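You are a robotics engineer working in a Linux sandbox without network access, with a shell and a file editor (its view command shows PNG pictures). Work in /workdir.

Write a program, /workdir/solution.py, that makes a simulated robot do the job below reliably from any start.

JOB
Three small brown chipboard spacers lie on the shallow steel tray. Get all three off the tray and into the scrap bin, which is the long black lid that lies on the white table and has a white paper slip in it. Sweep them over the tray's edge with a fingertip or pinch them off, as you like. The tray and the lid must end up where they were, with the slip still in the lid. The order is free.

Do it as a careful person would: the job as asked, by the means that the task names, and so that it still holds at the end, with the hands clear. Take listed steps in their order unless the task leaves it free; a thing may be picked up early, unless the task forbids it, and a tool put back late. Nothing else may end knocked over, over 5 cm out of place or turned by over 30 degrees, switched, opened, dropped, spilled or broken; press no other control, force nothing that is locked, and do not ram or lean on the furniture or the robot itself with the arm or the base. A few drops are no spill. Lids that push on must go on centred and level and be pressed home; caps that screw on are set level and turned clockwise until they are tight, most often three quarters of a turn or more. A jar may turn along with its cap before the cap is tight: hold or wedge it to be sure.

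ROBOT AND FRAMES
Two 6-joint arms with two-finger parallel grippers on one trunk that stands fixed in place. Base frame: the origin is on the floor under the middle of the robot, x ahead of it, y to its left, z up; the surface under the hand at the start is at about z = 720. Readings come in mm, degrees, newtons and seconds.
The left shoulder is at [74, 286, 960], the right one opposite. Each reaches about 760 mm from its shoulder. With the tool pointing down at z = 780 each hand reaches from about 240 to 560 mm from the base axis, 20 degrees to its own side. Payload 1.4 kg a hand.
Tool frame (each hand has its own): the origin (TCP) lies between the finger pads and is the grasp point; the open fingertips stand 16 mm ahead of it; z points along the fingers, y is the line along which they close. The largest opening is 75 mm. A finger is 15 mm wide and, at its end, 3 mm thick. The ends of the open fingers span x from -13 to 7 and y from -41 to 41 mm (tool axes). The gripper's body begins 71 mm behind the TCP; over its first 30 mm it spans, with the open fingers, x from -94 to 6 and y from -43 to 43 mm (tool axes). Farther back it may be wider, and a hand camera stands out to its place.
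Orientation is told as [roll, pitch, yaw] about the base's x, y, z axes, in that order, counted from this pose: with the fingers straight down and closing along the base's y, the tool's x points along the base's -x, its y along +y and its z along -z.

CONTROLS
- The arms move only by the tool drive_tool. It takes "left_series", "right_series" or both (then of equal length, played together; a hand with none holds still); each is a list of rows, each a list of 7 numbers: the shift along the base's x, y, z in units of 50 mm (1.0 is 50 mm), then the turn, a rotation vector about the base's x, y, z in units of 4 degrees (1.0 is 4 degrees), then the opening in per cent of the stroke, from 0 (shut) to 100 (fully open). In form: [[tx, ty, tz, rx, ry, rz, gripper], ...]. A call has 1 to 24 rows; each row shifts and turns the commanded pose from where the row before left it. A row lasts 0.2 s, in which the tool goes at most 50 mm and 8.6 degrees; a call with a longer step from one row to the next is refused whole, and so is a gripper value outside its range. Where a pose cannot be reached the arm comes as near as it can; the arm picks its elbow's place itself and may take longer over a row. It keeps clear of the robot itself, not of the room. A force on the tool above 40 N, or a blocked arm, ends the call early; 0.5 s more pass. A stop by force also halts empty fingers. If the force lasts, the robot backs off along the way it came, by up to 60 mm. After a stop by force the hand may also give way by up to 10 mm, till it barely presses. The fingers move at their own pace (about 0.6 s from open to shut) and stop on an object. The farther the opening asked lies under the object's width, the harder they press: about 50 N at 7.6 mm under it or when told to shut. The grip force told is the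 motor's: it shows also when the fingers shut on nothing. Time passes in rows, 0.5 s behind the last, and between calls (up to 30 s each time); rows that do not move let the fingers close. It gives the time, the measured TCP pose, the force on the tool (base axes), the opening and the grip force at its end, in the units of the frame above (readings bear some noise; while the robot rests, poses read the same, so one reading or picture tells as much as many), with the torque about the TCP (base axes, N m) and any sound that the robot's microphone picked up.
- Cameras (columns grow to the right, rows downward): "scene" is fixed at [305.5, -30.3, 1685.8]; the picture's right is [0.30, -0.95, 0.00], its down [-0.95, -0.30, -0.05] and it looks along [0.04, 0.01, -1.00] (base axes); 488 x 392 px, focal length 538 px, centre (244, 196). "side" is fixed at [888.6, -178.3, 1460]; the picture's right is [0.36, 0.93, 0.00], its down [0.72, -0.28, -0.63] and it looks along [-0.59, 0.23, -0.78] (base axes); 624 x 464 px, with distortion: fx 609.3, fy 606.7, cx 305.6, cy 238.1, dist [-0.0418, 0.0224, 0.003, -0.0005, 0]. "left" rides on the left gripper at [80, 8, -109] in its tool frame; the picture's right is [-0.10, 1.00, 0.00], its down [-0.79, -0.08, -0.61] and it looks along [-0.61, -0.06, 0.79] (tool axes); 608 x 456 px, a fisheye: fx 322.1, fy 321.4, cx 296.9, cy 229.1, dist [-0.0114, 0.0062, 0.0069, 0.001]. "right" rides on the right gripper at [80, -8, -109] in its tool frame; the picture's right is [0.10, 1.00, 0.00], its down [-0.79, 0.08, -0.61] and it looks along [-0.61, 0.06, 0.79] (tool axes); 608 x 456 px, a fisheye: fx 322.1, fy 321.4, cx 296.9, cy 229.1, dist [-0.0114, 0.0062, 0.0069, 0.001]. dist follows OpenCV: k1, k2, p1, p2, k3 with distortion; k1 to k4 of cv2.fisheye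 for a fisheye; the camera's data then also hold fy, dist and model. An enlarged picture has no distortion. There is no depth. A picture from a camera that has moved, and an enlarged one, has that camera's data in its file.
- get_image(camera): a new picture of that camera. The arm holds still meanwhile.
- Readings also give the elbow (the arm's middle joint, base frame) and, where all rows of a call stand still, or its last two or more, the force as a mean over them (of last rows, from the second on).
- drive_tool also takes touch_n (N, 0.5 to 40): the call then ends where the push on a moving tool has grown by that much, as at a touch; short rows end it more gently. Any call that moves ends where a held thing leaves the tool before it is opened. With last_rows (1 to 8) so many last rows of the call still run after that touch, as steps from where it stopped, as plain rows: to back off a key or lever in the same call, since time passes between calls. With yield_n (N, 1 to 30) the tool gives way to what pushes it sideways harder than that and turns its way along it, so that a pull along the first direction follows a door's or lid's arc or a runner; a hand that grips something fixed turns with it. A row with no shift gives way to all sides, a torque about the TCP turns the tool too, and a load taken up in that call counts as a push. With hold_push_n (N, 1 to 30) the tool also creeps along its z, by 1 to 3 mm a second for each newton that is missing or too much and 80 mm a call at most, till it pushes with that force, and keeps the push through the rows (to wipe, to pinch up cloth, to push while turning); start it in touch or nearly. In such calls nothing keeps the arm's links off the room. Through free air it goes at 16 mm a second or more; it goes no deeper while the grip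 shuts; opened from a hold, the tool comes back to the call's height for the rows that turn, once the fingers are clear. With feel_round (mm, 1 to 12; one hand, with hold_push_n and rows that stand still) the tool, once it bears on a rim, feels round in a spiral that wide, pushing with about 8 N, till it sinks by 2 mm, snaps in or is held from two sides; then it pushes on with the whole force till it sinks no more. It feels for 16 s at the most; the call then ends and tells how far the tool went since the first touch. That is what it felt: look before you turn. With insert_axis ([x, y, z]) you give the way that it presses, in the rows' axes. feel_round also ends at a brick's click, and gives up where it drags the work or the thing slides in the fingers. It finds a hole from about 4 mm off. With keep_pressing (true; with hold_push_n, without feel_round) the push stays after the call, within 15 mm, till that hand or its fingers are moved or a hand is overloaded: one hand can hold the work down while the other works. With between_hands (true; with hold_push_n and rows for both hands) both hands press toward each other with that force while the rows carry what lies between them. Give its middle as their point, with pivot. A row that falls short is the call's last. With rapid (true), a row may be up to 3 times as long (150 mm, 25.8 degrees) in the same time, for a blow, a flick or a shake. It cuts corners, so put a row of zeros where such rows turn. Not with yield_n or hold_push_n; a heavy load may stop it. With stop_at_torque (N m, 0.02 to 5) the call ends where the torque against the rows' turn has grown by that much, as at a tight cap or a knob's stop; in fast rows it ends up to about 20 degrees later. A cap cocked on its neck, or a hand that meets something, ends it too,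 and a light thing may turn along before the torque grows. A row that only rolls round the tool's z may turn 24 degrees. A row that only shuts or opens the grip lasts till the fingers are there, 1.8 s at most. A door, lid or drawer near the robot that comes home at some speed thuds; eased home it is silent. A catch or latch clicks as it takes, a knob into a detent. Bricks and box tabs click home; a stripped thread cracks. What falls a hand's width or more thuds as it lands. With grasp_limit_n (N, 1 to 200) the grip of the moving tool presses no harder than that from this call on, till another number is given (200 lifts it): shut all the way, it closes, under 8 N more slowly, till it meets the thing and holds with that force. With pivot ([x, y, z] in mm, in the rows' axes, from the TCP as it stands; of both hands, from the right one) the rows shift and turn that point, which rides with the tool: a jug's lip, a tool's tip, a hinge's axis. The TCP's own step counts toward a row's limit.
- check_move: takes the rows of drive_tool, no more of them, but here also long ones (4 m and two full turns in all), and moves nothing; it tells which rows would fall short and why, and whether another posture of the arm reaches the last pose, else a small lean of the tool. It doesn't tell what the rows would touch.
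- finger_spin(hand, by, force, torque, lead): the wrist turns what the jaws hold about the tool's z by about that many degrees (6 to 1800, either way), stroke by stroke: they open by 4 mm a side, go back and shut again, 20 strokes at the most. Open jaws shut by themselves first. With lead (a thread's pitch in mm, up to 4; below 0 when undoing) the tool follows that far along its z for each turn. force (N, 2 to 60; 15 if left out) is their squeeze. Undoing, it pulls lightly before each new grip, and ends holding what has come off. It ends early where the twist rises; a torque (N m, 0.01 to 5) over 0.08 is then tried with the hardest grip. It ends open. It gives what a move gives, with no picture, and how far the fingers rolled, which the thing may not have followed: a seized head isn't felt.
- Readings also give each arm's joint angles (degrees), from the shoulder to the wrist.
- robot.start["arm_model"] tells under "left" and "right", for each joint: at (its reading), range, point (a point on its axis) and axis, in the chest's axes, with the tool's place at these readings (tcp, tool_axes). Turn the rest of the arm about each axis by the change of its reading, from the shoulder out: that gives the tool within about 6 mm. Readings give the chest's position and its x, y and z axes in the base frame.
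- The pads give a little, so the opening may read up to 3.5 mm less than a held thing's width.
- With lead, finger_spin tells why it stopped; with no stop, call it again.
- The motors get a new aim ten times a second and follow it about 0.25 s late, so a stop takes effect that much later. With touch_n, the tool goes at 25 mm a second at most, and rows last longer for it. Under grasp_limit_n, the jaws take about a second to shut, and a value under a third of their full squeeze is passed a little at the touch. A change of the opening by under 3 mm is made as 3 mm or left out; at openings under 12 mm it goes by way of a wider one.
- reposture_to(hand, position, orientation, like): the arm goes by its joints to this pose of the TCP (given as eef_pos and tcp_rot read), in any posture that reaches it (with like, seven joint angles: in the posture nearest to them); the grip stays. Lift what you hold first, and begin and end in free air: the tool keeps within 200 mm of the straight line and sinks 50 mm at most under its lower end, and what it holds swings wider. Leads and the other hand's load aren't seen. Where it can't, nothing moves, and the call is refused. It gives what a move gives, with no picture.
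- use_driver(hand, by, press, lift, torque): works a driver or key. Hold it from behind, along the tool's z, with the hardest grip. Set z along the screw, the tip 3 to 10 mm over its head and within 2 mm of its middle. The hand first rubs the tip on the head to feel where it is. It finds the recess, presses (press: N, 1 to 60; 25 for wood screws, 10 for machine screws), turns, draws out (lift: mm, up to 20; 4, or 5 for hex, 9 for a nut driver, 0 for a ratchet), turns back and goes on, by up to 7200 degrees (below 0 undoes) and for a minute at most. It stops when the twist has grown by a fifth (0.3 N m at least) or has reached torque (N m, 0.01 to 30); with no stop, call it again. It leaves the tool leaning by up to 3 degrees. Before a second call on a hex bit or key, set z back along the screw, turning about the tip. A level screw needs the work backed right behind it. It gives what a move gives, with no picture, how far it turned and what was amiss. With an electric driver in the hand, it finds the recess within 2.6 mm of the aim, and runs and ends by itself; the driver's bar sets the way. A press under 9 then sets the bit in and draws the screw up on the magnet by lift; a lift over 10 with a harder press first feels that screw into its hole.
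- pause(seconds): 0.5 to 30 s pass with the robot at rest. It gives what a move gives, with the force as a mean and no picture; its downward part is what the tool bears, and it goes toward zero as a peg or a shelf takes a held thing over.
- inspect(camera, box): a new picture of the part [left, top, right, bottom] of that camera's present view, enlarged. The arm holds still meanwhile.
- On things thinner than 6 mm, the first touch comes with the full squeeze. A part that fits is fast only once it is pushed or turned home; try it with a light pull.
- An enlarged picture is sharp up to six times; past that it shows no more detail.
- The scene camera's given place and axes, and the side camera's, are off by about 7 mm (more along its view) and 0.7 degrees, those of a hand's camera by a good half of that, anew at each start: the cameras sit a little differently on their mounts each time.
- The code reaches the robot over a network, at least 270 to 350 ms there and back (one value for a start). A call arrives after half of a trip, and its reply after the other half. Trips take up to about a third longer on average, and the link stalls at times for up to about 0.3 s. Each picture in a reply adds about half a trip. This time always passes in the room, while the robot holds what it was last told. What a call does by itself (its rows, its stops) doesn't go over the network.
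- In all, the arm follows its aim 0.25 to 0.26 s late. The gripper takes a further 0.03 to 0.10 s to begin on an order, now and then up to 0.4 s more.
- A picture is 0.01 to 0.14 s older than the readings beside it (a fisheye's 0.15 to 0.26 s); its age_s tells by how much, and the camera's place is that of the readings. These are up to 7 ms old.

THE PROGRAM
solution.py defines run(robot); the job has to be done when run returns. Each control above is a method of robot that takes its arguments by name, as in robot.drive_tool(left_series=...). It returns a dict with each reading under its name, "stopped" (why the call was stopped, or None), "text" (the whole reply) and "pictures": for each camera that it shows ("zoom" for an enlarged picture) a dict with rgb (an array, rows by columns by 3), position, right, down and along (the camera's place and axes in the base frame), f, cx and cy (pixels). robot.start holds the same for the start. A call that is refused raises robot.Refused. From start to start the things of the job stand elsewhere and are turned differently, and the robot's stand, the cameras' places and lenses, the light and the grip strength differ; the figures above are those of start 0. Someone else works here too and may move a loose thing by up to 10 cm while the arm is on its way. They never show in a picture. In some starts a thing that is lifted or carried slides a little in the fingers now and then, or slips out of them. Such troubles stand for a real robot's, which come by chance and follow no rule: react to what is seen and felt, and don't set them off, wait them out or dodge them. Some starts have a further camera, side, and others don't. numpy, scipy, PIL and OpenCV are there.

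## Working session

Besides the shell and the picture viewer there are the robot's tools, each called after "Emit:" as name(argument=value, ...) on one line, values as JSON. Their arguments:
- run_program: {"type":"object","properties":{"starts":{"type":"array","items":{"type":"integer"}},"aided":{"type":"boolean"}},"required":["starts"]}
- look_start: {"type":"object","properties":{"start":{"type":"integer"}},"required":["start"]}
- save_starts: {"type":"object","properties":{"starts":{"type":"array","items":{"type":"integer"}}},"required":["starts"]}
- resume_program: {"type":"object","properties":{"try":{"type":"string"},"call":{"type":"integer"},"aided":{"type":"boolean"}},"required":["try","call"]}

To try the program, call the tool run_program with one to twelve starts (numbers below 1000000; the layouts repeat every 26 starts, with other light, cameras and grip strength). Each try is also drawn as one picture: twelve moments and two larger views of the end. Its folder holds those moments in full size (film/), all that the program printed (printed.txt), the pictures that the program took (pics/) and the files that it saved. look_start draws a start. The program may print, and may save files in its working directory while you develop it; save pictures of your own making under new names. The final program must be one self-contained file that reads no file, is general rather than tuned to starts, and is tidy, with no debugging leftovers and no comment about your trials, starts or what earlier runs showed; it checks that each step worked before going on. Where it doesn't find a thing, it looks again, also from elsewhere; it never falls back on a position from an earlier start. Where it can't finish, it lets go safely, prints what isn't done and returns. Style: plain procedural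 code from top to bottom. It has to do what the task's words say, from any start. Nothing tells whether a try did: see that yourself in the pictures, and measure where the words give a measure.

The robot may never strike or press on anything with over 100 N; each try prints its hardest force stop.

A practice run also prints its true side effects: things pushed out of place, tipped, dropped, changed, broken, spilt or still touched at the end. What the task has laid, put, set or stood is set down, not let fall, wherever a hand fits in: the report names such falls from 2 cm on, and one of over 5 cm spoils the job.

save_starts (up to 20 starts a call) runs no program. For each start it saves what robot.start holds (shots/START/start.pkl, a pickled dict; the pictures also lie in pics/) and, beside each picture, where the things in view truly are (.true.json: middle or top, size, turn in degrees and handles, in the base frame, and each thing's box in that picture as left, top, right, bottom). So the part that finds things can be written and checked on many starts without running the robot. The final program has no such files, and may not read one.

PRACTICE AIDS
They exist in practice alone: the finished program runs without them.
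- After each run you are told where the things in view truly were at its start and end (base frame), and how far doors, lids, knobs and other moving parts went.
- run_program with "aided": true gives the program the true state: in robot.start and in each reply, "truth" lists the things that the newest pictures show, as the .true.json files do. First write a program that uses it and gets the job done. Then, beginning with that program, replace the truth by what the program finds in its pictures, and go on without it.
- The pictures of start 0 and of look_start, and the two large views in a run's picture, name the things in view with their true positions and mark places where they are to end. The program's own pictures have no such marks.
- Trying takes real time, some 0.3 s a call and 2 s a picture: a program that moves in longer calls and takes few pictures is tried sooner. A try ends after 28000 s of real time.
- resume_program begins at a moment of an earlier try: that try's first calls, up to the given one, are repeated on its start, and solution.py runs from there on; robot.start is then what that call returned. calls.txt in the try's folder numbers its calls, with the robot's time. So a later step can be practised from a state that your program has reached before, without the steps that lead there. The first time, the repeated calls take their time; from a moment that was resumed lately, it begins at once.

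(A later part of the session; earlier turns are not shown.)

```bash
cd /workdir && wc -l p1_vision.py p2_motion.py p3_job.py && cat p1_vision.py
```

```text
  393 p1_vision.py
  288 p2_motion.py
  240 p3_job.py
  921 total
"""Pinch three chipboard spacers off a steel tray and lay them in the black lid under it.

A fixed camera finds the lid, the tray and the spacers. The hand's own camera then measures
a spacer's whole pose, which also shows how the soft arm really stands. Lengths are in mm,
angles in degrees. A flat thing is a pair (centre, axes): x along its length, z up.
"""
import itertools
from functools import partial

import cv2
import numpy as np
from scipy.ndimage import map_coordinates
from scipy.optimize import least_squares
from scipy.spatial.transform import Rotation

COUNT = 3
SPACER = np.array([70.0, 30.0])
TRAY = np.array([200.0, 90.0])
LID = np.array([430.0, 170.0])
SLIP = np.array([90.0, 50.0])
THICK = 4.0
TABLE_Z = 720.0
LID_FLOOR_Z = TABLE_Z + 4
LID_RIM_Z = TABLE_Z + 56
TRAY_FLOOR_Z = LID_RIM_Z + 4
TRAY_RIM_Z = LID_RIM_Z + 14
WORK_CORNER, WORK_SIZE = np.array([120.0, -640.0]), np.array([760.0, 1280.0])

HANDS = ("left", "right")
UP = np.array([0.0, 0.0, 1.0])
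DOWN = np.diag([-1.0, 1.0, -1.0])       # the tool's axes when it stands square on a frame
TIP = np.array([0.0, 0.0, 16.0])        # between the fingertips, in the tool's axes
STROKE = 75.0
RELEASE = 39.0                          # opening that lets a spacer go
SQUEEZE_N = 16.0
CARRY_Z = TRAY_RIM_Z + 32               # the fingertips' height over the work
CHECK_HEIGHT = 16.0                     # their height for the last look before a pinch
ROUNDS = 12
def log(*a):  #DBG
    with open("log.txt", "a") as f: print(*a, file=f)  #DBG


# ---------------------------------------------------------------- geometry

def turn(rotvec):
    return Rotation.from_rotvec(np.asarray(rotvec, float), degrees=True).as_matrix()


def turn_between(a, b):
    """The rotation vector that takes the axes b to the axes a."""
    return Rotation.from_matrix(a @ np.swapaxes(b, -1, -2)).as_rotvec(degrees=True)


def yawed(angle):
    return turn(np.multiply.outer(angle, UP))


def yaw_of(axes):
    return np.degrees(np.arctan2(axes[..., 1, 0], axes[..., 0, 0]))


def wrap(angle, period=360.0):
    return (angle + period / 2) % period - period / 2


def within(thing, size, point, margin=0.0):
    return bool((np.abs((point - thing[0]) @ thing[1])[:2] < size / 2 + margin).all())


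def apart(a, b):
    """Distance over the table and turn between two poses of an oblong thing."""
    return np.linalg.norm((a[0] - b[0])[:2]), abs(wrap(yaw_of(a[1]) - yaw_of(b[1]), 180))


def carried(thing, old, new):
    """Where a thing goes when it rides along from the pose old to the pose new."""
    rot = new[1] @ old[1].T
    return new[0] + rot @ (thing[0] - old[0]), rot @ thing[1]


def options(*ranges):
    """Every combination of the values, one array for each range."""
    return np.array(list(itertools.product(*ranges)), float).T


def outline(size, spacing):
    """Points round an oblong, and their outward normals."""
    points, normals = [], []
    for across, sign in itertools.product((0, 1), (-1, 1)):
        half = size[1 - across] / 2 - spacing
        side = np.zeros((int(2 * half / spacing) + 1, 3))
        side[:, 1 - across] = np.linspace(-half, half, len(side))
        side[:, across] = sign * size[across] / 2
        points.append(side)
        normals.append(np.tile(sign * np.eye(3)[across], (len(side), 1)))
    return np.vstack(points), np.vstack(normals)


# ---------------------------------------------------------------- pictures

def project(pic, points):
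    q = points - pic["position"]
    x, y, z = q @ pic["right"], q @ pic["down"], q @ pic["along"]
    if pic.get("model") == "fisheye":
        r = np.hypot(x, y) + 1e-9
        t = np.arctan2(r, z)
        s = t * np.polyval([*pic["dist"][::-1], 1], t * t) / r
        x, y = x * s, y * s
    else:
        z = np.maximum(z, 1.0)
        x, y = x / z, y / z
        if pic.get("dist") is not None:
            k1, k2, p1, p2, k3 = pic["dist"]
            r2 = x * x + y * y
            s = np.polyval([k3, k2, k1, 1], np.minimum(r2, 1.0))
            x, y = (x * s + 2 * p1 * x * y + p2 * (r2 + 2 * x * x),
                    y * s + p1 * (r2 + 2 * y * y) + 2 * p2 * x * y)
    return np.stack([pic["f"] * x + pic["cx"], pic.get("fy", pic["f"]) * y + pic["cy"]], -1)


def onto_level(pic, point, z):
    """Where the camera's line of sight through a point meets the height z."""
    ray = point - pic["position"]
    return pic["position"] + ray * (z - pic["position"][2]) / ray[2]


def tint_of(pic):
    rgb = pic["rgb"].astype(np.float32)
    top, low = rgb.max(2), rgb.min(2)
    grey = (top < 250) & (low > 70) & (top - low < 0.2 * top)
    if grey.sum() < 500:
        return np.ones(3, np.float32)
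    return np.median(rgb[grey] / rgb[grey].mean(1, keepdims=True), 0)


def develop(pic, tint):
    """Adds a colour image free of the camera's cast, and its log brightness (0 is white)."""
    colour = np.minimum(pic["rgb"].astype(np.float32) / tint, 255 / tint.max())
    grey = cv2.GaussianBlur(colour.mean(2), (0, 0), 0.5)
    return dict(pic, colour=cv2.GaussianBlur(colour, (0, 0), 0.8),
                light=np.log(np.clip(grey / max(np.percentile(grey, 92), 1), 0.1, 1.3)))


def pixels(pic, layer, uv):
    """A layer of the picture at a table of pixels; NaN outside the picture."""
    uv = uv.astype(np.float32)
    return cv2.remap(pic[layer], uv[..., 0], uv[..., 1], cv2.INTER_LINEAR, borderValue=(np.nan,) * 3)


def sample(pic, layer, points):
    return pixels(pic, layer, project(pic, points))


def camera_axes(pic):
    return np.array([pic["right"], pic["down"], pic["along"]])


def top_view(pic, layer, corner, size, z, step):
    x, y = np.meshgrid(*(np.arange(0, s, step) + c for s, c in zip(size, corner)))
    return sample(pic, layer, np.stack([x, y, np.full_like(x, z)], -1))


def square_grid(angle, step, reach):
    """The cells of a square grid round the origin, told in axes turned by the angle."""
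    line = np.arange(-int(reach / step), int(reach / step) + 1) * step
    return np.stack(np.meshgrid(line, line), -1) @ yawed(angle)[:2, :2]


def is_brown(rgb, least=0.085, most=0.36):
    r, g, b = rgb[..., 0], rgb[..., 1], rgb[..., 2]
    warmth = (r - b) / (r + 1)
    hue = (g - b) / np.maximum(r - b, 1)
    washed_out = (r > 243) & (r - b > 14) & (warmth < most) & (hue > 0.15) & (hue < 1.15)
    return washed_out | (warmth > least) & (warmth < most) & (hue > 0.15) & (hue < 0.8) & (r > 45)


# ---------------------------------------------------------------- finding things

def mount_error(pic, tool, opening):
    """How far a hand's camera sits from its given place, along its own axes, by the fingers' outline."""
    height = np.arange(2, 46, 2.0)
    one, z = np.ones_like(height), TIP[2] - height
    outer = np.stack([6.6 * one, opening / 2 + np.interp(height, (0, 28, 46), (2, 7, 14.5)), z], 1)
    inner = np.stack([-np.interp(height, (0, 12, 46), (3.6, 15.3, 36.5)), opening / 2 * one, z], 1)
    edges = tool[0] + np.array([outer, inner, outer * [1, -1, 1], inner * [1, -1, 1]]) @ tool[1].T
    error = np.zeros(3)
    for reach, step, probe in ((12, 1.0, 2.0), (1, 0.25, 1.0)):
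        line = np.arange(-reach, reach + step, step)
        errors = error + options(line, line, 2 * line).T
        uv = project(pic, edges - (errors @ camera_axes(pic))[:, None, None])
        tangent = np.gradient(uv, axis=2)
        across = probe * tangent[..., ::-1] * [1, -1] / np.linalg.norm(tangent, axis=-1, keepdims=True)
        sides = [np.log(pixels(pic, "colour", (uv + sign * across).reshape(len(uv), -1, 2)) + 15) for sign in (1, -1)]
        contrast = np.nan_to_num(np.abs(sides[0] - sides[1]).max(-1))
        error = errors[(contrast / (contrast + 0.5)).mean(1).argmax()]
    return error


def find_spacers(pic, around, reach, z, step=2.0):
    """Brown oblongs of a spacer's size at the height z, also where they touch each other."""
    corner = around[:2] - reach
    view = top_view(pic, "colour", corner, (2 * reach, 2 * reach), z, step)
    mask = cv2.morphologyEx(is_brown(view).astype(np.uint8), cv2.MORPH_OPEN, np.ones((3, 3), np.uint8))
    count, labels, stats, _ = cv2.connectedComponentsWithStats(mask)
    area = SPACER.prod() / step**2
    angles = np.arange(0.0, 180.0, 4.0)
    shapes = [(np.abs(square_grid(angle, step, 46)) - SPACER / 2).max(-1) for angle in angles]
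    found = []
    for label in range(1, count):
        left, top, width, height, cells = stats[label]
        if not 0.55 * area < cells < 3.8 * area or not is_brown(np.median(view[labels == label], 0), 0.1, 0.28):
            continue
        blob = (labels == label)[top:top + height, left:left + width].astype(np.float32)
        while blob.sum() > 0.5 * area:
            scores = np.array([cv2.filter2D(blob, -1, np.clip(0.5 - shape / 4, 0, 1) * 1.3 - 0.3 * (shape < 6),
                                            borderType=cv2.BORDER_CONSTANT) for shape in shapes]) / area
            k, row, col = np.unravel_index(scores.argmax(), scores.shape)
            if scores[k, row, col] < 0.6:
                break
            found.append((np.array([*(corner + step * np.array([left + col, top + row])), z]), yawed(angles[k])))
            corners = cv2.boxPoints(((float(col), float(row)), SPACER / step + 1, angles[k]))
            cv2.fillConvexPoly(blob, corners.round().astype(np.int32), 0)
    return found


def fit_spacer(pic, spacer, tilt_doubt=20.0):
    """The whole pose of a spacer's top face from its four edges, or None if they aren't there."""
    centre, axes = spacer
    points, normals = outline(SPACER, 2.5)
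    tangents = np.cross(normals, UP)
    for reach in (6.0, 3.5, 1.5, 1.0):
        world = centre + points @ axes.T
        uv = project(pic, world)
        tangent = project(pic, world + tangents @ axes.T) - uv
        across = tangent[:, ::-1] * [1, -1] / np.linalg.norm(tangent, axis=1, keepdims=True)
        scale = ((project(pic, world + normals @ axes.T) - uv) * across).sum(1)
        across *= np.sign(scale)[:, None]
        span = max(reach * np.abs(scale).mean(), 2.0) + 1.5
        offsets = np.arange(-span, span, 0.25)
        at = uv[:, None] + across[:, None] * offsets[:, None]
        profile = np.stack([map_coordinates(pic["colour"][..., c], [at[..., 1], at[..., 0]], order=1)
                            for c in range(3)], -1)
        slope = profile[:, 6:] - profile[:, :-6]
        strength = np.abs(slope.mean(-1)) + 3 * np.maximum(slope[..., 2] - slope[..., 0], 0)
        peak = strength > np.maximum(10, 0.35 * strength.max(1, keepdims=True))
        peak[:, 1:-1] &= (strength[:, 1:-1] >= strength[:, 2:]) & (strength[:, 1:-1] > strength[:, :-2])
        peak[:, [0, -1]] = False
        good = peak.any(1) & is_brown(profile[:, 0], 0.06)
        if good.mean() < 0.3:
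            return None
        edge = uv + across * offsets[3:-3][peak.argmax(1)][:, None]

        def misfit(change):
            c, r = centre + change[:3], turn(change[3:]) @ axes
            gaps = ((project(pic, c + points @ r.T) - edge) * across).sum(1)[good]
            return np.r_[gaps, np.degrees(np.cross(r[:, 2], spacer[1][:, 2])) / tilt_doubt]

        fit = least_squares(misfit, np.zeros(6), loss="soft_l1" if reach > 2 else "cauchy", f_scale=0.5)
        centre, axes = centre + fit.x[:3], turn(fit.x[3:]) @ axes
    on_edge = np.zeros(len(points), bool)
    on_edge[good] = np.abs(fit.fun[:-3]) < 1.0
    sides = sorted(on_edge[normals @ n > 0.5].mean() for n in np.unique(normals, axis=0))
    if on_edge.mean() < 0.5 or sides[1] < 0.3:
        return None
    return centre, axes


def lid_score(pic, centres, axes, probe, tray=None):
    """How much of the lid's dark silhouette the picture shows at each of these poses."""
    points, normals = outline(LID, 10.0)
    world, out = centres[:, None] + points @ axes.swapaxes(1, 2), normals @ axes.swapaxes(1, 2)
    covered = np.zeros(world.shape[:2], bool)
    if tray:
        covered = (np.abs((world - tray[0]) @ tray[1][:, :2]) < TRAY / 2 + 8).all(-1)
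    wall_faces_camera = ((pic["position"] - world) * out).sum(-1) > 0
    world[..., 2] = np.where(wall_faces_camera, TABLE_Z, LID_RIM_Z)
    inside = np.minimum(sample(pic, "light", world - probe * out), sample(pic, "light", world - out))
    rise = sample(pic, "light", world + (probe + 1) * out) - inside
    edge = np.where(covered, 0.5, np.nan_to_num(np.clip(rise / 1.2, 0, 1) * np.clip(-2 * inside, 0, 1), nan=0.25))
    one, other = (edge[:, sign * normals[:, 1] > 0.5].mean(1) for sign in (1, -1))
    return 0.75 * np.sqrt(one * other) + 0.25 * edge[:, normals[:, 1] == 0].mean(1)


def tray_score(pic, centres, axes, probe):
    """How much of the tray's rim the picture shows at each of these poses, all sides alike."""
    points, normals = outline(TRAY, 6.0)
    world, out = centres[:, None] + points @ axes.swapaxes(1, 2), normals @ axes.swapaxes(1, 2)
    across = np.array([sample(pic, "light", world + (k * probe - 1) * out) for k in (-1, -0.5, 0, 0.5, 1)])
    edge = np.nan_to_num(np.clip(np.ptp(across, axis=0) / 0.6, 0, 1) * np.clip(across.max(0) + 1.8, 0, 1))
    sides = np.array([edge[:, normals @ n > 0.5].mean(1) for n in np.unique(normals, axis=0)])
    return np.sqrt(sides + 0.01).mean(0) ** 2


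def settle(pic, score, thing, reach, swing, step=5.0):
    """The best pose near the given one, within reach (along, across) and swing, and its score."""
    centre, axes = thing
    for step, fine in ((step, step / 2), (step / 4, step / 8)):
        ranges = [np.arange(-(r // s), r // s + 1) * s for r, s in zip((*reach, swing), (step, step, fine))]
        grid = options(*ranges).T
        centres, turned = centre + grid[:, :2] @ axes[:, :2].T, axes @ yawed(grid[:, 2])
        scores = np.concatenate([score(pic, centres[k:k + 2000], turned[k:k + 2000], max(0.8 * step, 2.5))
                                 for k in range(0, len(grid), 2000)])
        centre, axes = centres[scores.argmax()], turned[scores.argmax()]
        reach, swing = np.minimum(reach, step), min(swing, fine)
    return (centre, axes), scores.max()


def find_slip(pic, lid):
    """The white slip on the lid's floor, or None."""
    step = 2.0
    half = LID / 2 - 4
    u, v = np.meshgrid(np.arange(-half[0], half[0], step), np.arange(-half[1], half[1], step))
    floor = lid[0] + np.stack([u, v, np.full_like(u, LID_FLOOR_Z - lid[0][2])], -1) @ lid[1].T
    light = np.nan_to_num(sample(pic, "light", floor), nan=-2.3)
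    white = (light > max(np.median(light) + 0.45, -0.5)) & ~is_brown(sample(pic, "colour", floor))
    white = cv2.morphologyEx(white.astype(np.uint8), cv2.MORPH_OPEN, np.ones((7, 7), np.uint8))
    for blob in cv2.findContours(white, cv2.RETR_EXTERNAL, cv2.CHAIN_APPROX_NONE)[0]:
        middle, (long, short), angle = cv2.minAreaRect(blob)
        if long < short:
            long, short, angle = short, long, angle + 90
        if (abs(long * step - SLIP[0]) < 12 and 18 < short * step < SLIP[1] + 10
                and cv2.contourArea(blob) > 0.85 * long * short):
            return floor[int(middle[1]), int(middle[0])], lid[1] @ yawed(angle)
    return None


def lid_guesses(pic):
    """A few places where a dark strip of the lid's width runs between lighter ground."""
    step = 5.0
    view = top_view(pic, "light", WORK_CORNER, WORK_SIZE, (TABLE_Z + LID_RIM_Z) / 2, step)
    view = np.nan_to_num(view, nan=-1.0)
    angles = np.arange(0.0, 360.0, 3.0)
    sides = []
    for angle in angles:
        along, across = np.moveaxis(square_grid(angle, step, 200), -1, 0)
        wall, beside = ((np.abs(along) < 150) & (np.abs(across - LID[1] / 2 - k) < 7) for k in (-6, 17))
        sides.append(cv2.filter2D(view, -1, beside / beside.sum() - wall / wall.sum(),
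                                  borderType=cv2.BORDER_REPLICATE))
    both = np.minimum(*np.split(np.array(sides), 2))
    best, which = both.max(0), both.argmax(0)
    guesses = []
    for _ in range(3):
        row, col = np.unravel_index(best.argmax(), best.shape)
        centre = np.array([*(WORK_CORNER + step * np.array([col, row])), LID_RIM_Z])
        guesses.append((centre, yawed(angles[which[row, col]])))
        cv2.circle(best, (int(col), int(row)), int(150 / step), -9.0, -1)
    return guesses


def find_lid_and_tray(pic):
    """The lid with the tray across it, its x pointing away from the tray; or None."""
    choices = []
    for guess in lid_guesses(pic):
        lid, score = settle(pic, lid_score, guess, (0, 20), 5)
        if score < 0.2:
            continue
        across = np.array([*lid[0][:2], TRAY_RIM_Z]), lid[1] @ yawed(90.0)
        tray, rim = settle(pic, tray_score, across, (20, 290), 15)
        lid, walls = settle(pic, partial(lid_score, tray=tray), lid, (200, 5), 2.5)
        if (lid[0] - tray[0]) @ lid[1][:, 0] < 0:
            lid = lid[0], lid[1] @ yawed(180.0)
        log("   lid/tray", lid[0], round(walls, 2), round(rim, 2))  #DBG
        if rim > 0.45 and walls > 0.35 and within(lid, LID, tray[0]):
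            choices.append((walls + rim + 0.3 * (find_slip(pic, lid) is not None), lid, tray))
    return max(choices, key=lambda choice: choice[0])[1:] if choices else None


def lies_on_table(pic, spacer):
    points, normals = outline(SPACER, 5.0)
    around = sample(pic, "light", spacer[0] + (points + 12 * normals)[None] @ spacer[1].T)
    return (around > -0.5).mean() > 0.55


def spacers_on_tray(pic, tray):
    """The spacers on the tray whose edges show as well as their colour, for glare may look brown."""
    guesses = find_spacers(pic, tray[0], 140, TRAY_FLOOR_Z + THICK)
    fits = [fit_spacer(pic, guess, 0.5) for guess in guesses if within(tray, TRAY, guess[0], 4)]
    log("   on tray", len(guesses), [f is not None for f in fits], [round(f[0][2]) for f in fits if f])  #DBG
    return [(onto_level(pic, centre, TRAY_FLOOR_Z + THICK), yawed(yaw_of(axes))) for centre, axes in filter(None, fits)]


def spacers_off_tray(pic, lid, tray):
    """The spacers in the lid, and those that lie on the table near it."""
    done, strays = [], []
    for centre, axes in find_spacers(pic, lid[0], 420, LID_FLOOR_Z + THICK):
        on_table = onto_level(pic, centre, TABLE_Z + THICK), axes
        if within(tray, TRAY, onto_level(pic, centre, TRAY_RIM_Z)):
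            continue
        if within(lid, LID, centre):
            done.append((centre, axes))
        elif within(lid, LID, centre, 200) and lies_on_table(pic, on_table) and fit_spacer(pic, on_table, 0.5):
            strays.append(on_table)
    return done, strays
```

```bash
cd /workdir && cat p2_motion.py
```

```text
# ---------------------------------------------------------------- the arms

def read_pose(reply, hand):
    return (np.array(reply[hand + "_eef_pos"], float),
            Rotation.from_euler("xyz", reply[hand + "_tcp_rot"], degrees=True).as_matrix() @ DOWN)


def make_rig(robot):
    """All that is known about the robot: its aims, and what the cameras have taught about its hands."""
    start = robot.start
    rig = {"robot": robot, "reply": start, "tint": {name: tint_of(pic) for name, pic in start["pictures"].items()}}
    for hand in HANDS:
        pose, pic = read_pose(start, hand), develop(start["pictures"][hand], rig["tint"][hand])
        rig[hand] = {"aim": pose, "opening": STROKE, "mount": mount_error(pic, pose, start[hand + "_width"]),
                     "tilt": np.eye(3), "rise": 0.0, "levelled": False}
        log("mount", hand, rig[hand]["mount"])  #DBG
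    return rig


def true_pose(rig, hand):
    place, axes = read_pose(rig["reply"], hand)
    return place + rig[hand]["rise"] * UP, rig[hand]["tilt"] @ axes


def tip_of(rig, hand):
    place, axes = true_pose(rig, hand)
    return place + axes @ TIP


def pose_for(rig, hand, tip, frame):
    """The readings at which the fingertips truly stand at tip, square on the given frame."""
    arm, axes = rig[hand], frame @ DOWN
    return tip - axes @ TIP - arm["rise"] * UP, arm["tilt"].T @ axes


def raised(pose, height):
    return pose[0] + height * UP, pose[1]


def joint_angles(rig, hand, places, axes):
    """Solves the arm's model for many poses at once. Gives the angles and what is missed."""
    start = rig["robot"].start
    model, chest = start["arm_model"][hand], np.array(start["chest axes"], float)
    places, axes = (places - start["chest position"]) @ chest.T, chest @ axes
    limits = np.array(model["range"], float)
    joints = np.tile(np.array(model["at"], float), (len(places), 1))
    joints[:, 6] += yaw_of(axes @ DOWN) * model["axis"][6][2]
    for _ in range(18):
        rot, shift = np.tile(np.eye(3), (len(places), 1, 1)), np.zeros(places.shape)
        spins, points = [], []
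        for k, (axis, point) in enumerate(zip(np.array(model["axis"]), np.array(model["point"]))):
            spins.append(rot @ axis)
            points.append(rot @ point + shift)
            rot = rot @ turn(np.outer(joints[:, k] - model["at"][k], axis))
            shift = points[-1] - rot @ point
        tcp = rot @ model["tcp"] + shift
        miss = np.hstack([places - tcp, 4 * turn_between(axes, rot @ np.array(model["tool_axes"]).T)])
        slopes = np.stack([np.hstack([np.radians(np.cross(s, tcp - p)), 4 * s]) for s, p in zip(spins, points)], 1)
        step = (slopes @ np.linalg.solve(slopes.swapaxes(1, 2) @ slopes + 0.05 * np.eye(6), miss[..., None]))[..., 0]
        joints += step * np.minimum(1, 20 / (np.abs(step).max(1, keepdims=True) + 1e-9))
        joints = np.clip(joints, limits[:, 0], limits[:, 1])
    return joints, np.linalg.norm(miss, axis=1)


def strain(rig, hand, poses):
    """A cost that is 0 where the arm stands at ease, and grows near and beyond its joints' ends."""
    joints, miss = joint_angles(rig, hand, *poses)
    limits = np.array(rig["robot"].start["arm_model"][hand]["range"], float)
    room = np.minimum(joints - limits[:, 0], limits[:, 1] - joints)
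    wanted = np.array([10, 10, 0, 48, 12, 10, 18])
    tight = np.maximum(wanted - room, 0) / np.maximum(wanted, 1)
    return 40 * (tight**2).sum(1) + 10 * np.maximum(miss - 1, 0) + 100 * (np.abs(yaw_of(poses[1] @ DOWN)) > 170)


def outward_axis(rig, hand, point):
    """The level axis about which a turn points the fingers away from the shoulder."""
    start = rig["robot"].start
    shoulder = start["chest position"] + np.array(start["arm_model"][hand]["point"][0]) @ start["chest axes"]
    axis = np.cross(point - shoulder, UP)
    return axis / np.linalg.norm(axis)


def eased(rig, hand, pose):
    """The pose, leaned about the fingertips away from the shoulder as far as the arm's reach asks."""
    leans = np.arange(0.0, 22.0, 3.0)
    axes = turn(np.outer(leans, outward_axis(rig, hand, pose[0]))) @ pose[1]
    places = pose[0] + (pose[1] - axes) @ TIP
    best = (strain(rig, hand, (places, axes)) + leans).argmin()
    return places[best], axes[best]


def drive(rig, hand, poses, opening=None, pace=25.0, **extras):
    """Moves the aim straight through the poses, by pace a row. False if the robot stopped early."""
    arm = rig[hand]
    arm["opening"] = arm["opening"] if opening is None else opening
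    rows = []
    for place, axes in poses:
        shift, spin = place - arm["aim"][0], turn_between(axes, arm["aim"][1])
        count = int(max(np.linalg.norm(shift) / pace, np.linalg.norm(spin) / min(pace / 3, 7))) + 1
        rows += [[*(shift / 50 / count), *(spin / 4 / count), 100 * arm["opening"] / STROKE]] * count
        arm["aim"] = place, axes
    for first in range(0, len(rows), 24):
        series = np.array(rows[first:first + 24]).tolist()
        rig["reply"] = rig["robot"].drive_tool(**{hand + "_series": series}, **extras)
        r = rig["reply"]  #DBG
        log("     ", r["time"], hand, "aim", arm["aim"][0], "read", r[hand + "_eef_pos"], r[hand + "_tcp_rot"], "tip", tip_of(rig, hand), "F", r[hand + "_wrist_force"], "w", r[hand + "_width"], "q4", *r[hand + "_joint angles"][3:5], r["stopped"] or "", [l for l in r["text"].split("\n") if not l.startswith(("left", "right", "chest", "time", "stopped"))] or "")  #DBG
        if rig["reply"]["stopped"]:
            arm["aim"] = read_pose(rig["reply"], hand)
            return False
    return True


def come_to_rest(rig, hand):
    """Waits till the soft arm has stopped swinging."""
    for _ in range(5):
        before = read_pose(rig["reply"], hand)[0]
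        rig["reply"] = rig["robot"].pause(seconds=0.5)
        if np.linalg.norm(read_pose(rig["reply"], hand)[0] - before) < 0.5:
            break


def travel(rig, hand, pose, opening=None, pace=30.0):
    """Drives to a pose in free air. True if the hand got there."""
    for _ in range(2):
        if not drive(rig, hand, [pose], opening, pace):
            break
        place, axes = read_pose(rig["reply"], hand)
        if np.linalg.norm(place - pose[0]) < 22 and np.linalg.norm(turn_between(axes, pose[1])) < 6:
            return True
        rig[hand]["aim"] = place, axes
    return False


def hover(rig, hand, tip, frame):
    """The aim for waiting over tip at the carrying height."""
    return eased(rig, hand, pose_for(rig, hand, np.array([*tip[:2], CARRY_Z]), frame))


def steer(rig, hand, tip, frame):
    """The aim that brings the fingertips to tip if the hand goes on trailing its aim as it does now."""
    place, axes = read_pose(rig["reply"], hand)
    want, aim = pose_for(rig, hand, tip, frame), rig[hand]["aim"]
    return aim[0] + want[0] - place, want[1] @ axes.T @ aim[1]


def rise_clear(rig, hand):
    """Lifts the fingertips straight up till they are well above the tray. True if they are."""
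    for _ in range(3):
        lacking, aim = CARRY_Z - tip_of(rig, hand)[2], rig[hand]["aim"]
        if lacking < 8:
            break
        trailing = max(aim[0][2] - read_pose(rig["reply"], hand)[0][2], 10)
        height = read_pose(rig["reply"], hand)[0][2] + lacking + trailing
        drive(rig, hand, [eased(rig, hand, raised(aim, height - aim[0][2]))], pace=12.0)
    return tip_of(rig, hand)[2] > CARRY_Z - 8


def park(rig, hand):
    """Takes the hand out of the work and out of the fixed cameras' view."""
    home = np.array([190.0, 460.0 if hand == "left" else -460.0, 1000.0])
    for _ in range(2):
        if np.linalg.norm(rig[hand]["aim"][0] - home) > 1:
            rise_clear(rig, hand)
            travel(rig, hand, (home, DOWN), STROKE, 40.0)


def touch_down(rig, hand, floor):
    """Lowers the fingertips till they rest lightly on something. Gives their height over the floor."""
    arm = rig[hand]
    going = drive(rig, hand, [raised(arm["aim"], floor - 3 - tip_of(rig, hand)[2])], pace=4.0)
    for _ in range(5):
        before = tip_of(rig, hand)[2]
        going = going and before < floor + 6 and drive(rig, hand, [raised(arm["aim"], -4)], pace=2.5)
        if not going or before - tip_of(rig, hand)[2] < 1:
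            break
    drive(rig, hand, [raised(arm["aim"], 3)])
    return tip_of(rig, hand)[2] - floor


def holds(rig, hand):
    return -2.5 < rig["reply"][hand + "_width"] - SPACER[1] < 3


def let_go(rig, hand):
    if rig[hand]["opening"] < RELEASE:
        drive(rig, hand, [rig[hand]["aim"]], RELEASE)


# ---------------------------------------------------------------- choosing where to grip and to lay

def walls_of(thing, size, width, top):
    boxes = []
    for across, sign in itertools.product((0, 1), (-1, 1)):
        box = size.copy()
        box[across] = width
        boxes.append((thing[0] + sign * (size[across] - width) / 2 * thing[1][:, across], thing[1], box, top))
    return boxes


def fixed_boxes(scene):
    """The lid's walls and the tray, as upright boxes (centre, axes, size, top)."""
    return (walls_of(scene["lid"], LID, 4, LID_RIM_Z) + walls_of(scene["tray"], TRAY, 5, TRAY_RIM_Z)
            + [(*scene["tray"], TRAY, LID_RIM_Z - 4)])


def finger_points(opening):
    """The outer edges of both fingers, from the point between their tips."""
    height = np.r_[0:12:2.0, 12:90:3.0]
    slanted = np.interp(height, (0, 45, 58, 64), (6, 51, 75, 97))
    side = opening / 2 + np.interp(height, (0, 30, 52, 82), (3, 9, 18, 27))
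    return np.vstack([np.stack([x, sign * side, height], 1)
                      for x in (slanted, np.full_like(height, -8)) for sign in (-1, 1)])


def clearance(points, tips, frames, boxes):
    """For each pose, the least sideways gap between the boxes and the points that sink below their tops."""
    world = tips[:, None] + points @ frames.swapaxes(1, 2)
    gaps = np.full(len(tips), np.inf)
    for centre, axes, size, top in boxes:
        local, low = (world - centre) @ axes[:, :2], world[..., 2:] < top
        least, most = np.where(low, local, np.inf).min(1), np.where(low, local, -np.inf).max(1)
        gaps = np.minimum(gaps, np.maximum(least - size / 2, -size / 2 - most).max(1))
    return gaps


def grip_pose(spacer, shift, lean):
    """Tip and frame for a pinch that is shifted along the spacer and leaned (a turn in its axes)."""
    centre, axes = spacer
    return centre + np.multiply.outer(shift, axes[:, 0]) - THICK * axes[:, 2], axes @ turn(lean)


def plan_grip(rig, hand, scene, spacer):
    """The best (cost, shift, lean, opening) for a pinch across the spacer."""
    shift, roll, pitch = options((0, -10, 10, -20, 20), (0, 2, 4, 6), np.arange(-20, 21, 5))
    lean = np.stack([roll * np.sign(outward_axis(rig, hand, spacer[0]) @ spacer[1][:, 0]), pitch, 0 * roll], 1)
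    tips, frames = grip_pose(spacer, shift, lean)
    effort = (0.3 * np.abs(shift) + 0.7 * np.abs(pitch) + 2 * roll**2
              + strain(rig, hand, pose_for(rig, hand, tips + CHECK_HEIGHT * UP, frames)))
    boxes = fixed_boxes(scene) + [(*s, SPACER, s[0][2] + 1) for s in scene["todo"] if apart(s, spacer)[0] > 12]
    plans = []
    for opening in (54.0, 50.0, 46.0, 42.0, 38.0):
        room = np.minimum(clearance(finger_points(opening), tips, frames, boxes), (opening - SPACER[1]) / 2)
        costs = effort + 2 * np.maximum(12 - room, 0) + 6 * np.maximum(5 - room, 0)
        plans.append((costs.min(), shift[costs.argmin()], lean[costs.argmin()], opening))
    return min(plans, key=lambda plan: plan[0])


def plan_lay(rig, hand, scene, spacer, grip):
    """The best (cost, tip, frame) for laying down in the lid a spacer that is pinched at the pose grip."""
    lid = scene["lid"]
    held = carried(spacer, grip, (np.zeros(3), np.eye(3)))
    along, across, swing, lean = options(np.arange(-180, 181, 12), np.arange(-36, 37, 12),
                                         (0, -20, 20, -45, 45), (0, -8, 8, -16, 16))
    heading = yaw_of(spacer[1]) + wrap(yaw_of(lid[1]) - yaw_of(spacer[1]), 180) + swing
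    frames = yawed(heading) @ turn(np.outer(lean, (0, 1, 0))) @ held[1].T
    underside = held[0] + (outline(SPACER, 5.0)[0] - THICK * UP) @ held[1].T
    tips = lid[0] + np.outer(along, lid[1][:, 0]) + np.outer(across, lid[1][:, 1])
    tips[:, 2] = LID_FLOOR_Z - np.minimum((frames[:, 2] @ underside.T).min(1), 0)
    walls = clearance(np.vstack([finger_points(RELEASE), underside]), tips, frames, fixed_boxes(scene))
    keep = np.argsort(-walls)[:max((walls > 5).sum(), 50)]
    tips, frames, walls, across, swing, lean = (a[keep] for a in (tips, frames, walls, across, swing, lean))
    flat = [(*s, SPACER, LID_RIM_Z) for s in scene["done"]] + [(*s, SLIP, LID_RIM_Z) for s in scene["slips"]]
    beside = clearance(underside * [1, 1.4, 1], tips, frames, flat)
    costs = (np.maximum(20 - walls, 0) + 4 * np.maximum(10 - walls, 0) + 1.5 * np.clip(9 - beside, 0, 20)
             + 0.1 * np.abs(np.abs(across) - 24) + 0.15 * np.abs(swing) + 0.7 * np.abs(lean)
             + 0.03 * np.linalg.norm((tips - scene["tray"][0])[:, :2], axis=1)
             + strain(rig, hand, pose_for(rig, hand, tips + 12 * UP, frames)))
    return costs.min(), tips[costs.argmin()], frames[costs.argmin()]


def choose(rig, scene, failures):
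    """The hand and the spacer, its x pointing as the hand's will, that are the easiest to do next."""
    grips = []
    for hand, (centre, axes), flip in itertools.product(HANDS, scene["todo"], (0.0, 180.0)):
        spacer = centre, axes @ yawed(flip)
        cost, shift, lean, _ = plan_grip(rig, hand, scene, spacer)
        cost += sum(20 for used, (place, turned) in failures
                    if used == hand and np.linalg.norm(place - centre) < 12 and turned[:, 0] @ spacer[1][:, 0] > 0.9)
        grips.append((cost + 4 * (not rig[hand]["levelled"]), hand, spacer, grip_pose(spacer, shift, lean)))
    best = np.inf, None, None
    for cost, hand, spacer, grip in sorted(grips, key=lambda choice: choice[0])[:4]:
        if cost < best[0]:
            log("   option", hand, spacer[0], round(yaw_of(spacer[1])), round(cost, 1))  #DBG
            cost += plan_lay(rig, hand, scene, spacer, grip)[0]
            best = min(best, (cost, hand, spacer), key=lambda choice: choice[0])
    return best[1:]
```

```bash
cd /workdir && cat p3_job.py; cat build.sh; cat summ.py moves.py rp.py
```

```text
# ---------------------------------------------------------------- looking

def tell(reply):  #DBG
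    if "truth" in reply:  #DBG
        things = reply["truth"]  #DBG
        things = things["things"] if isinstance(things, dict) and "things" in things else things  #DBG
        log("   TRUTH", *sorted("%s%s/%s%s" % (t["name"].split()[-1], str([round(c) for c in t["centre"]]).replace(" ", ""), round(t.get("yaw", 0)), "/tilt%s" % t["tilt"] if t.get("tilt") else "") for t in things if "pack" not in t["name"]))  #DBG
def corrected(rig, camera, pic):
    """The picture, with a hand camera's pose put right for its mount and for the arm's known error."""
    if camera not in HANDS:
        return pic
    place, arm = read_pose(rig["reply"], camera)[0], rig[camera]
    lever = pic["position"] + arm["mount"] @ camera_axes(pic) - place
    return dict(pic, position=place + arm["rise"] * UP + arm["tilt"] @ lever,
                **{name: arm["tilt"] @ pic[name] for name in ("right", "down", "along")})


def take(rig, camera):
    reply = rig["robot"].get_image(camera=camera)
    tell(reply)  #DBG
    return corrected(rig, camera, develop(reply["pictures"][camera], rig["tint"][camera]))


def close_up(rig, camera, thing, size):
    """An enlarged picture, with an exposure of its own, of an oblong of that size round the thing."""
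    start = rig["robot"].start
    lens = start["pictures"][camera]
    if camera in HANDS:
        lens = dict(lens, position=lens["position"] + rig[camera]["mount"] @ camera_axes(lens))
        thing = carried(thing, true_pose(rig, camera), read_pose(start, camera))
    uv = project(lens, thing[0] + outline(size, 5.0)[0] @ thing[1].T)
    last = np.array(lens["rgb"].shape[1::-1]) - 1
    first = np.clip(uv.min(0), 0, last - 60)
    box = np.r_[first, np.clip(uv.max(0), first + 60, last)].astype(int)
    pic = rig["robot"].inspect(camera=camera, box=box.tolist())["pictures"]["zoom"]
    return corrected(rig, camera, develop(pic, rig["tint"][camera]))


def read_scene(rig, camera, known):
    """Lid, tray, slips, spacers to move (todo) and spacers in the lid (done), or None."""
    pic = take(rig, camera)
    pair = find_lid_and_tray(pic) or known and find_again(pic, known)
    if not pair:
        return None
    lid, tray = pair
    todo = spacers_on_tray(close_up(rig, camera, tray, TRAY + 30), tray)
    done, strays = spacers_off_tray(pic, lid, tray)
    return {"camera": camera, "lid": lid, "tray": tray, "slips": list(filter(None, [find_slip(pic, lid)])),
            "todo": todo + strays[:max(COUNT - len(todo) - len(done), 0)], "done": done}


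def find_again(pic, scene):
    """Lid and tray, if the picture shows the tray near to where the scene has it; else None."""
    tray, rim = settle(pic, tray_score, scene["tray"], (45, 45), 7.5)
    log("   again: tray", np.round(apart(tray, scene["tray"]), 1), round(rim, 2))  #DBG
    return ((scene["lid"][0] + tray[0] - scene["tray"][0], scene["lid"][1]), tray) if rim > 0.65 else None


def viewpoints(rig):
    """Gives camera after camera to look with: the fixed ones, then the hands' from over the table."""
    for hand in HANDS:
        park(rig, hand)
    yield from (name for name in ("scene", "side") if name in rig["tint"])
    for hand, sign in zip(HANDS, (1, -1)):
        for x, y in ((250, 240), (300, 60), (380, 240)):
            if travel(rig, hand, (np.array([x, sign * y, 980.0]), DOWN), STROKE):
                come_to_rest(rig, hand)
                yield hand
        park(rig, hand)


def survey(rig, known, laid):
    """The best reading of the scene, from as many places as it takes to account for all spacers."""
    def count(scene):
        return len(scene["todo"]) + max(len(scene["done"]), laid)

    best = None
    for camera in viewpoints(rig):
        scene = read_scene(rig, camera, best or known)
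        if scene and (best is None or count(scene) > count(best)):
            best = scene
        if best and (best["todo"] or count(best) >= COUNT):
            break
    for hand in HANDS:
        park(rig, hand)
    return best


def measure(rig, hand, spacer):
    """The spacer's whole pose as the resting hand sees it, or None if it isn't about there."""
    return fit_spacer(close_up(rig, hand, spacer, SPACER + 24), spacer)


def correct_arm(rig, hand, spacer, rotvec, top):
    """Learns that the hand is turned by rotvec more than was thought, and that the spacer is at the height top."""
    arm, place = rig[hand], true_pose(rig, hand)[0]
    centre, axes = carried(spacer, (place, np.eye(3)), (place, turn(rotvec)))
    arm.update(tilt=turn(rotvec) @ arm["tilt"], rise=arm["rise"] + top - centre[2], levelled=True)
    return np.array([*centre[:2], top]), axes


def shifted(scene, shift):
    """The scene, moved over the table."""
    def move(thing):
        return thing[0] + shift * [1, 1, 0], thing[1]

    return dict(scene, **{name: move(scene[name]) for name in ("lid", "tray")},
                **{name: list(map(move, scene[name])) for name in ("slips", "todo", "done")})


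# ---------------------------------------------------------------- the job

def sight(rig, hand, scene, spacer):
    """Goes over the spacer. Gives the scene and the spacer as this hand sees them, or None."""
    _, shift, lean, opening = plan_grip(rig, hand, scene, spacer)
    if not travel(rig, hand, hover(rig, hand, *grip_pose(spacer, shift, lean)), opening):
        return None
    come_to_rest(rig, hand)
    view, found = close_up(rig, hand, spacer, SPACER + 80), None
    for centre, axes in sorted(find_spacers(view, spacer[0], 110, spacer[0][2]), key=lambda s: apart(s, spacer)[0]):
        guess = centre, yawed(yaw_of(spacer[1]) + wrap(yaw_of(axes) - yaw_of(spacer[1]), 180))
        if not found and apart(guess, spacer)[0] < 50 and apart(guess, spacer)[1] < 20:
            found = fit_spacer(view, guess, 8.0)
    found = found and measure(rig, hand, found)
    if not found:
        return None
    error = turn_between(spacer[1], found[1])
    log("   found", found[0], "error", error)  #DBG
    if np.linalg.norm(error[:2]) < (3.5 if rig[hand]["levelled"] else 8):
        found = correct_arm(rig, hand, found, error * [1, 1, abs(error[2]) < 9], spacer[0][2])
    offset = found[0] - spacer[0]
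    log("   sighted", found[0], "off", offset, "tilt", turn_between(rig[hand]["tilt"], np.eye(3)), "rise", round(rig[hand]["rise"], 1))  #DBG
    if within(scene["tray"], TRAY, spacer[0], 4):
        pair = find_again(take(rig, hand), shifted(scene, offset))
        if not pair:
            return None
        if np.linalg.norm((pair[1][0] - scene["tray"][0] - offset)[:2]) > 10:
            offset = pair[1][0] - scene["tray"][0]
    return shifted(scene, offset), found


def pinch(rig, hand, spacer, shift, lean, opening):
    """Lines the fingers up with the spacer, lowers them round it and shuts them. True if they hold it."""
    tip, frame = grip_pose(spacer, shift, lean)
    for _ in range(4):
        aim = steer(rig, hand, tip + CHECK_HEIGHT * UP, frame)
        if not drive(rig, hand, [eased(rig, hand, raised(aim, 18)), aim], opening, 7.0):
            return False
        come_to_rest(rig, hand)
        spacer = measure(rig, hand, spacer)
        if spacer is None:
            return False
        tip, frame = grip_pose(spacer, shift, lean)
        off = (tip_of(rig, hand) - tip - (tip_of(rig, hand) - tip)[2] * UP) @ spacer[1]
        twist = turn_between(true_pose(rig, hand)[1], frame @ DOWN) @ spacer[1]
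        log("   off", off, round((tip_of(rig, hand) - tip)[2], 1), "twist", twist)  #DBG
        if abs(off[0]) < 6 and abs(off[1]) < (opening - SPACER[1]) / 5 + 0.5 and (np.abs(twist) < (1.2, 3, 3)).all():
            break
    else:
        return False
    height = touch_down(rig, hand, tip[2])
    log("   touch", round(height, 1))  #DBG
    return height < 7 and drive(rig, hand, [rig[hand]["aim"]], 0.0, grasp_limit_n=SQUEEZE_N) and holds(rig, hand)


def set_down(rig, hand, tip, frame):
    """Lifts the pinched spacer, carries it over tip and lowers it there. True if it rests there."""
    if not (rise_clear(rig, hand) and holds(rig, hand) and travel(rig, hand, hover(rig, hand, tip, frame), pace=18.0)):
        return False
    for height in (h for h in (40, 12) if tip[2] + h < CARRY_Z - 10):
        aim = steer(rig, hand, tip + height * UP, frame)
        if not (holds(rig, hand) and drive(rig, hand, [eased(rig, hand, aim) if height > 12 else aim], pace=10.0)):
            return False
        off = tip_of(rig, hand) - tip - height * UP
        log("   lower", height, off)  #DBG
        if np.linalg.norm(off[:2]) > 12 or off[2] > 14:
            return False
    height = touch_down(rig, hand, tip[2])
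    log("   laid", round(height, 1), tip_of(rig, hand) - tip)  #DBG
    return height < 15


def move_spacer(rig, hand, scene, spacer):
    """Takes one spacer into the lid, or back to its place if the way there is blocked. True if it is in."""
    view = sight(rig, hand, scene, spacer)
    if view is None:
        log("FAILED sight")  #DBG
        return False
    scene, spacer = view
    _, shift, lean, opening = plan_grip(rig, hand, scene, spacer)
    log("   grip plan", round(_, 1), shift, lean, opening)  #DBG
    grip = grip_pose(spacer, shift, lean)
    _, tip, frame = plan_lay(rig, hand, scene, spacer, grip)
    log("   lay plan", round(_, 1), tip, (tip - scene["lid"][0]) @ scene["lid"][1], turn_between(frame, scene["lid"][1]))  #DBG
    pinched = pinch(rig, hand, spacer, shift, lean, opening)
    done = pinched and set_down(rig, hand, tip, frame)
    if not done: log("FAILED", "lay" if pinched else "pinch")  #DBG
    if pinched and not done and holds(rig, hand):
        set_down(rig, hand, *grip)
    let_go(rig, hand)
    return done


def report(first, last, laid):
    """Prints whatever isn't as the job asks."""
    if last is None:
        print("Not done: the lid and the tray can't be found.")
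        return
    faults = []
    if last["todo"]:
        faults.append("%d spacer(s) still lie outside the lid" % len(last["todo"]))
    elif max(len(last["done"]), laid) < COUNT:
        faults.append("only %d spacer(s) can be seen in the lid" % len(last["done"]))
    for name in ("lid", "tray"):
        distance, angle = apart(first[name], last[name])
        if first["camera"] == last["camera"] and (distance > 25 or angle > 10):
            faults.append("the %s has moved by %.0f mm and %.0f degrees" % (name, distance, angle))
    if first["slips"] and not last["slips"]:
        faults.append("the slip can't be seen in the lid")
    print("Not done: " + "; ".join(faults) + "." if faults else "All spacers are in the lid.")


def run(robot):
    np.set_printoptions(precision=1, suppress=True, linewidth=250)  #DBG
    rig = make_rig(robot)
    laid, failures = 0, []
    first = scene = survey(rig, None, laid)
    for _ in range(ROUNDS):
        if scene: log("survey", scene["camera"], "lid", scene["lid"][0], "tray", scene["tray"][0], "slip", len(scene["slips"]), "todo", *[s[0] for s in scene["todo"]], "done", *[s[0] for s in scene["done"]])  #DBG
        if scene is None or not scene["todo"]:
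            break
        hand, spacer = choose(rig, scene, failures)
        if move_spacer(rig, hand, scene, spacer):
            laid += 1
        else:
            failures.append((hand, spacer))
        scene = survey(rig, scene, laid)
    report(first, scene, laid)
#!/bin/bash
cd /workdir
if [ "$1" = final ]; then cat p1_vision.py p2_motion.py p3_job.py | grep -v '#DBG' > solution.py
else cat p1_vision.py p2_motion.py p3_job.py > solution.py; fi
python3 -m py_compile solution.py
import sys,glob,re
for d in sorted(glob.glob('/workdir/runs/%s_start*'%sys.argv[1]),key=lambda d:int(d.split('start')[1])):
    t=(open(d+'/log.txt').read()+open(d+'/printed.txt').read()).split('\n')
    print('==',d.split('/')[-1])
    pat=sys.argv[2] if len(sys.argv)>2 else 'FAILED|^end|Traceback|Error|stop|LOST'
    for l in t:
        if re.search(pat,l): print('  ',l[:int(sys.argv[3]) if len(sys.argv)>3 else 200])
import glob,re,sys,numpy as np
for d in sorted(glob.glob('runs/%s_start*'%sys.argv[1]),key=lambda d:int(d.split('start')[1])):
    t=open(d+'/log.txt').read().split('\n')
    seen={};first=None;odd=set()
    for l in t:
        if 'TRUTH' in l:
            ms=[(m[1],[int(m[k]) for k in range(2,6)]) for m in re.finditer(r'(\w+)\[(-?\d+),(-?\d+),(-?\d+)\]/(-?\d+)',l)]
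            for n,v in ms:
                if n in('core','dish','lid','slip'): seen.setdefault(n,[]).append(v)
            sp=[v for n,v in ms if n=='offcut']
            if first is None: first=np.array(sp)
            for v in sp:
                if 778<v[2]<795 and np.abs(first[:,:2]-v[:2]).max(1).min()>6: odd.add(tuple(v))
    print(d.split('/')[1],{k:int(np.ptp(np.array(v)[:,:2],axis=0).max()) for k,v in seen.items()},odd or '', 'FAILED x%d'%sum('FAILED' in l for l in t), 'side' if glob.glob(d+'/pics/000_side.png') else 'noside')
import json,numpy as np,cv2,importlib,sys
from PIL import Image
import solution as S
def pic(run,name):
    d=json.load(open(f'runs/{run}/pics/{name}.json'))
    for k in('position','right','down','along'): d[k]=np.array(d[k])
    d['rgb']=np.array(Image.open(f'runs/{run}/pics/{name}.png').convert('RGB'))
    return d
def draw(p,things,size,col=(0,255,0),im=None):
    im=p['rgb'][:,:,::-1].copy() if im is None else im
    for c,a in things:
        for u in S.project(p,c+S.outline(size,2.5)[0]@a.T):
            cv2.circle(im,(int(round(u[0]*4)),int(round(u[1]*4))),3,col,-1,cv2.LINE_AA,2)
    return im
```

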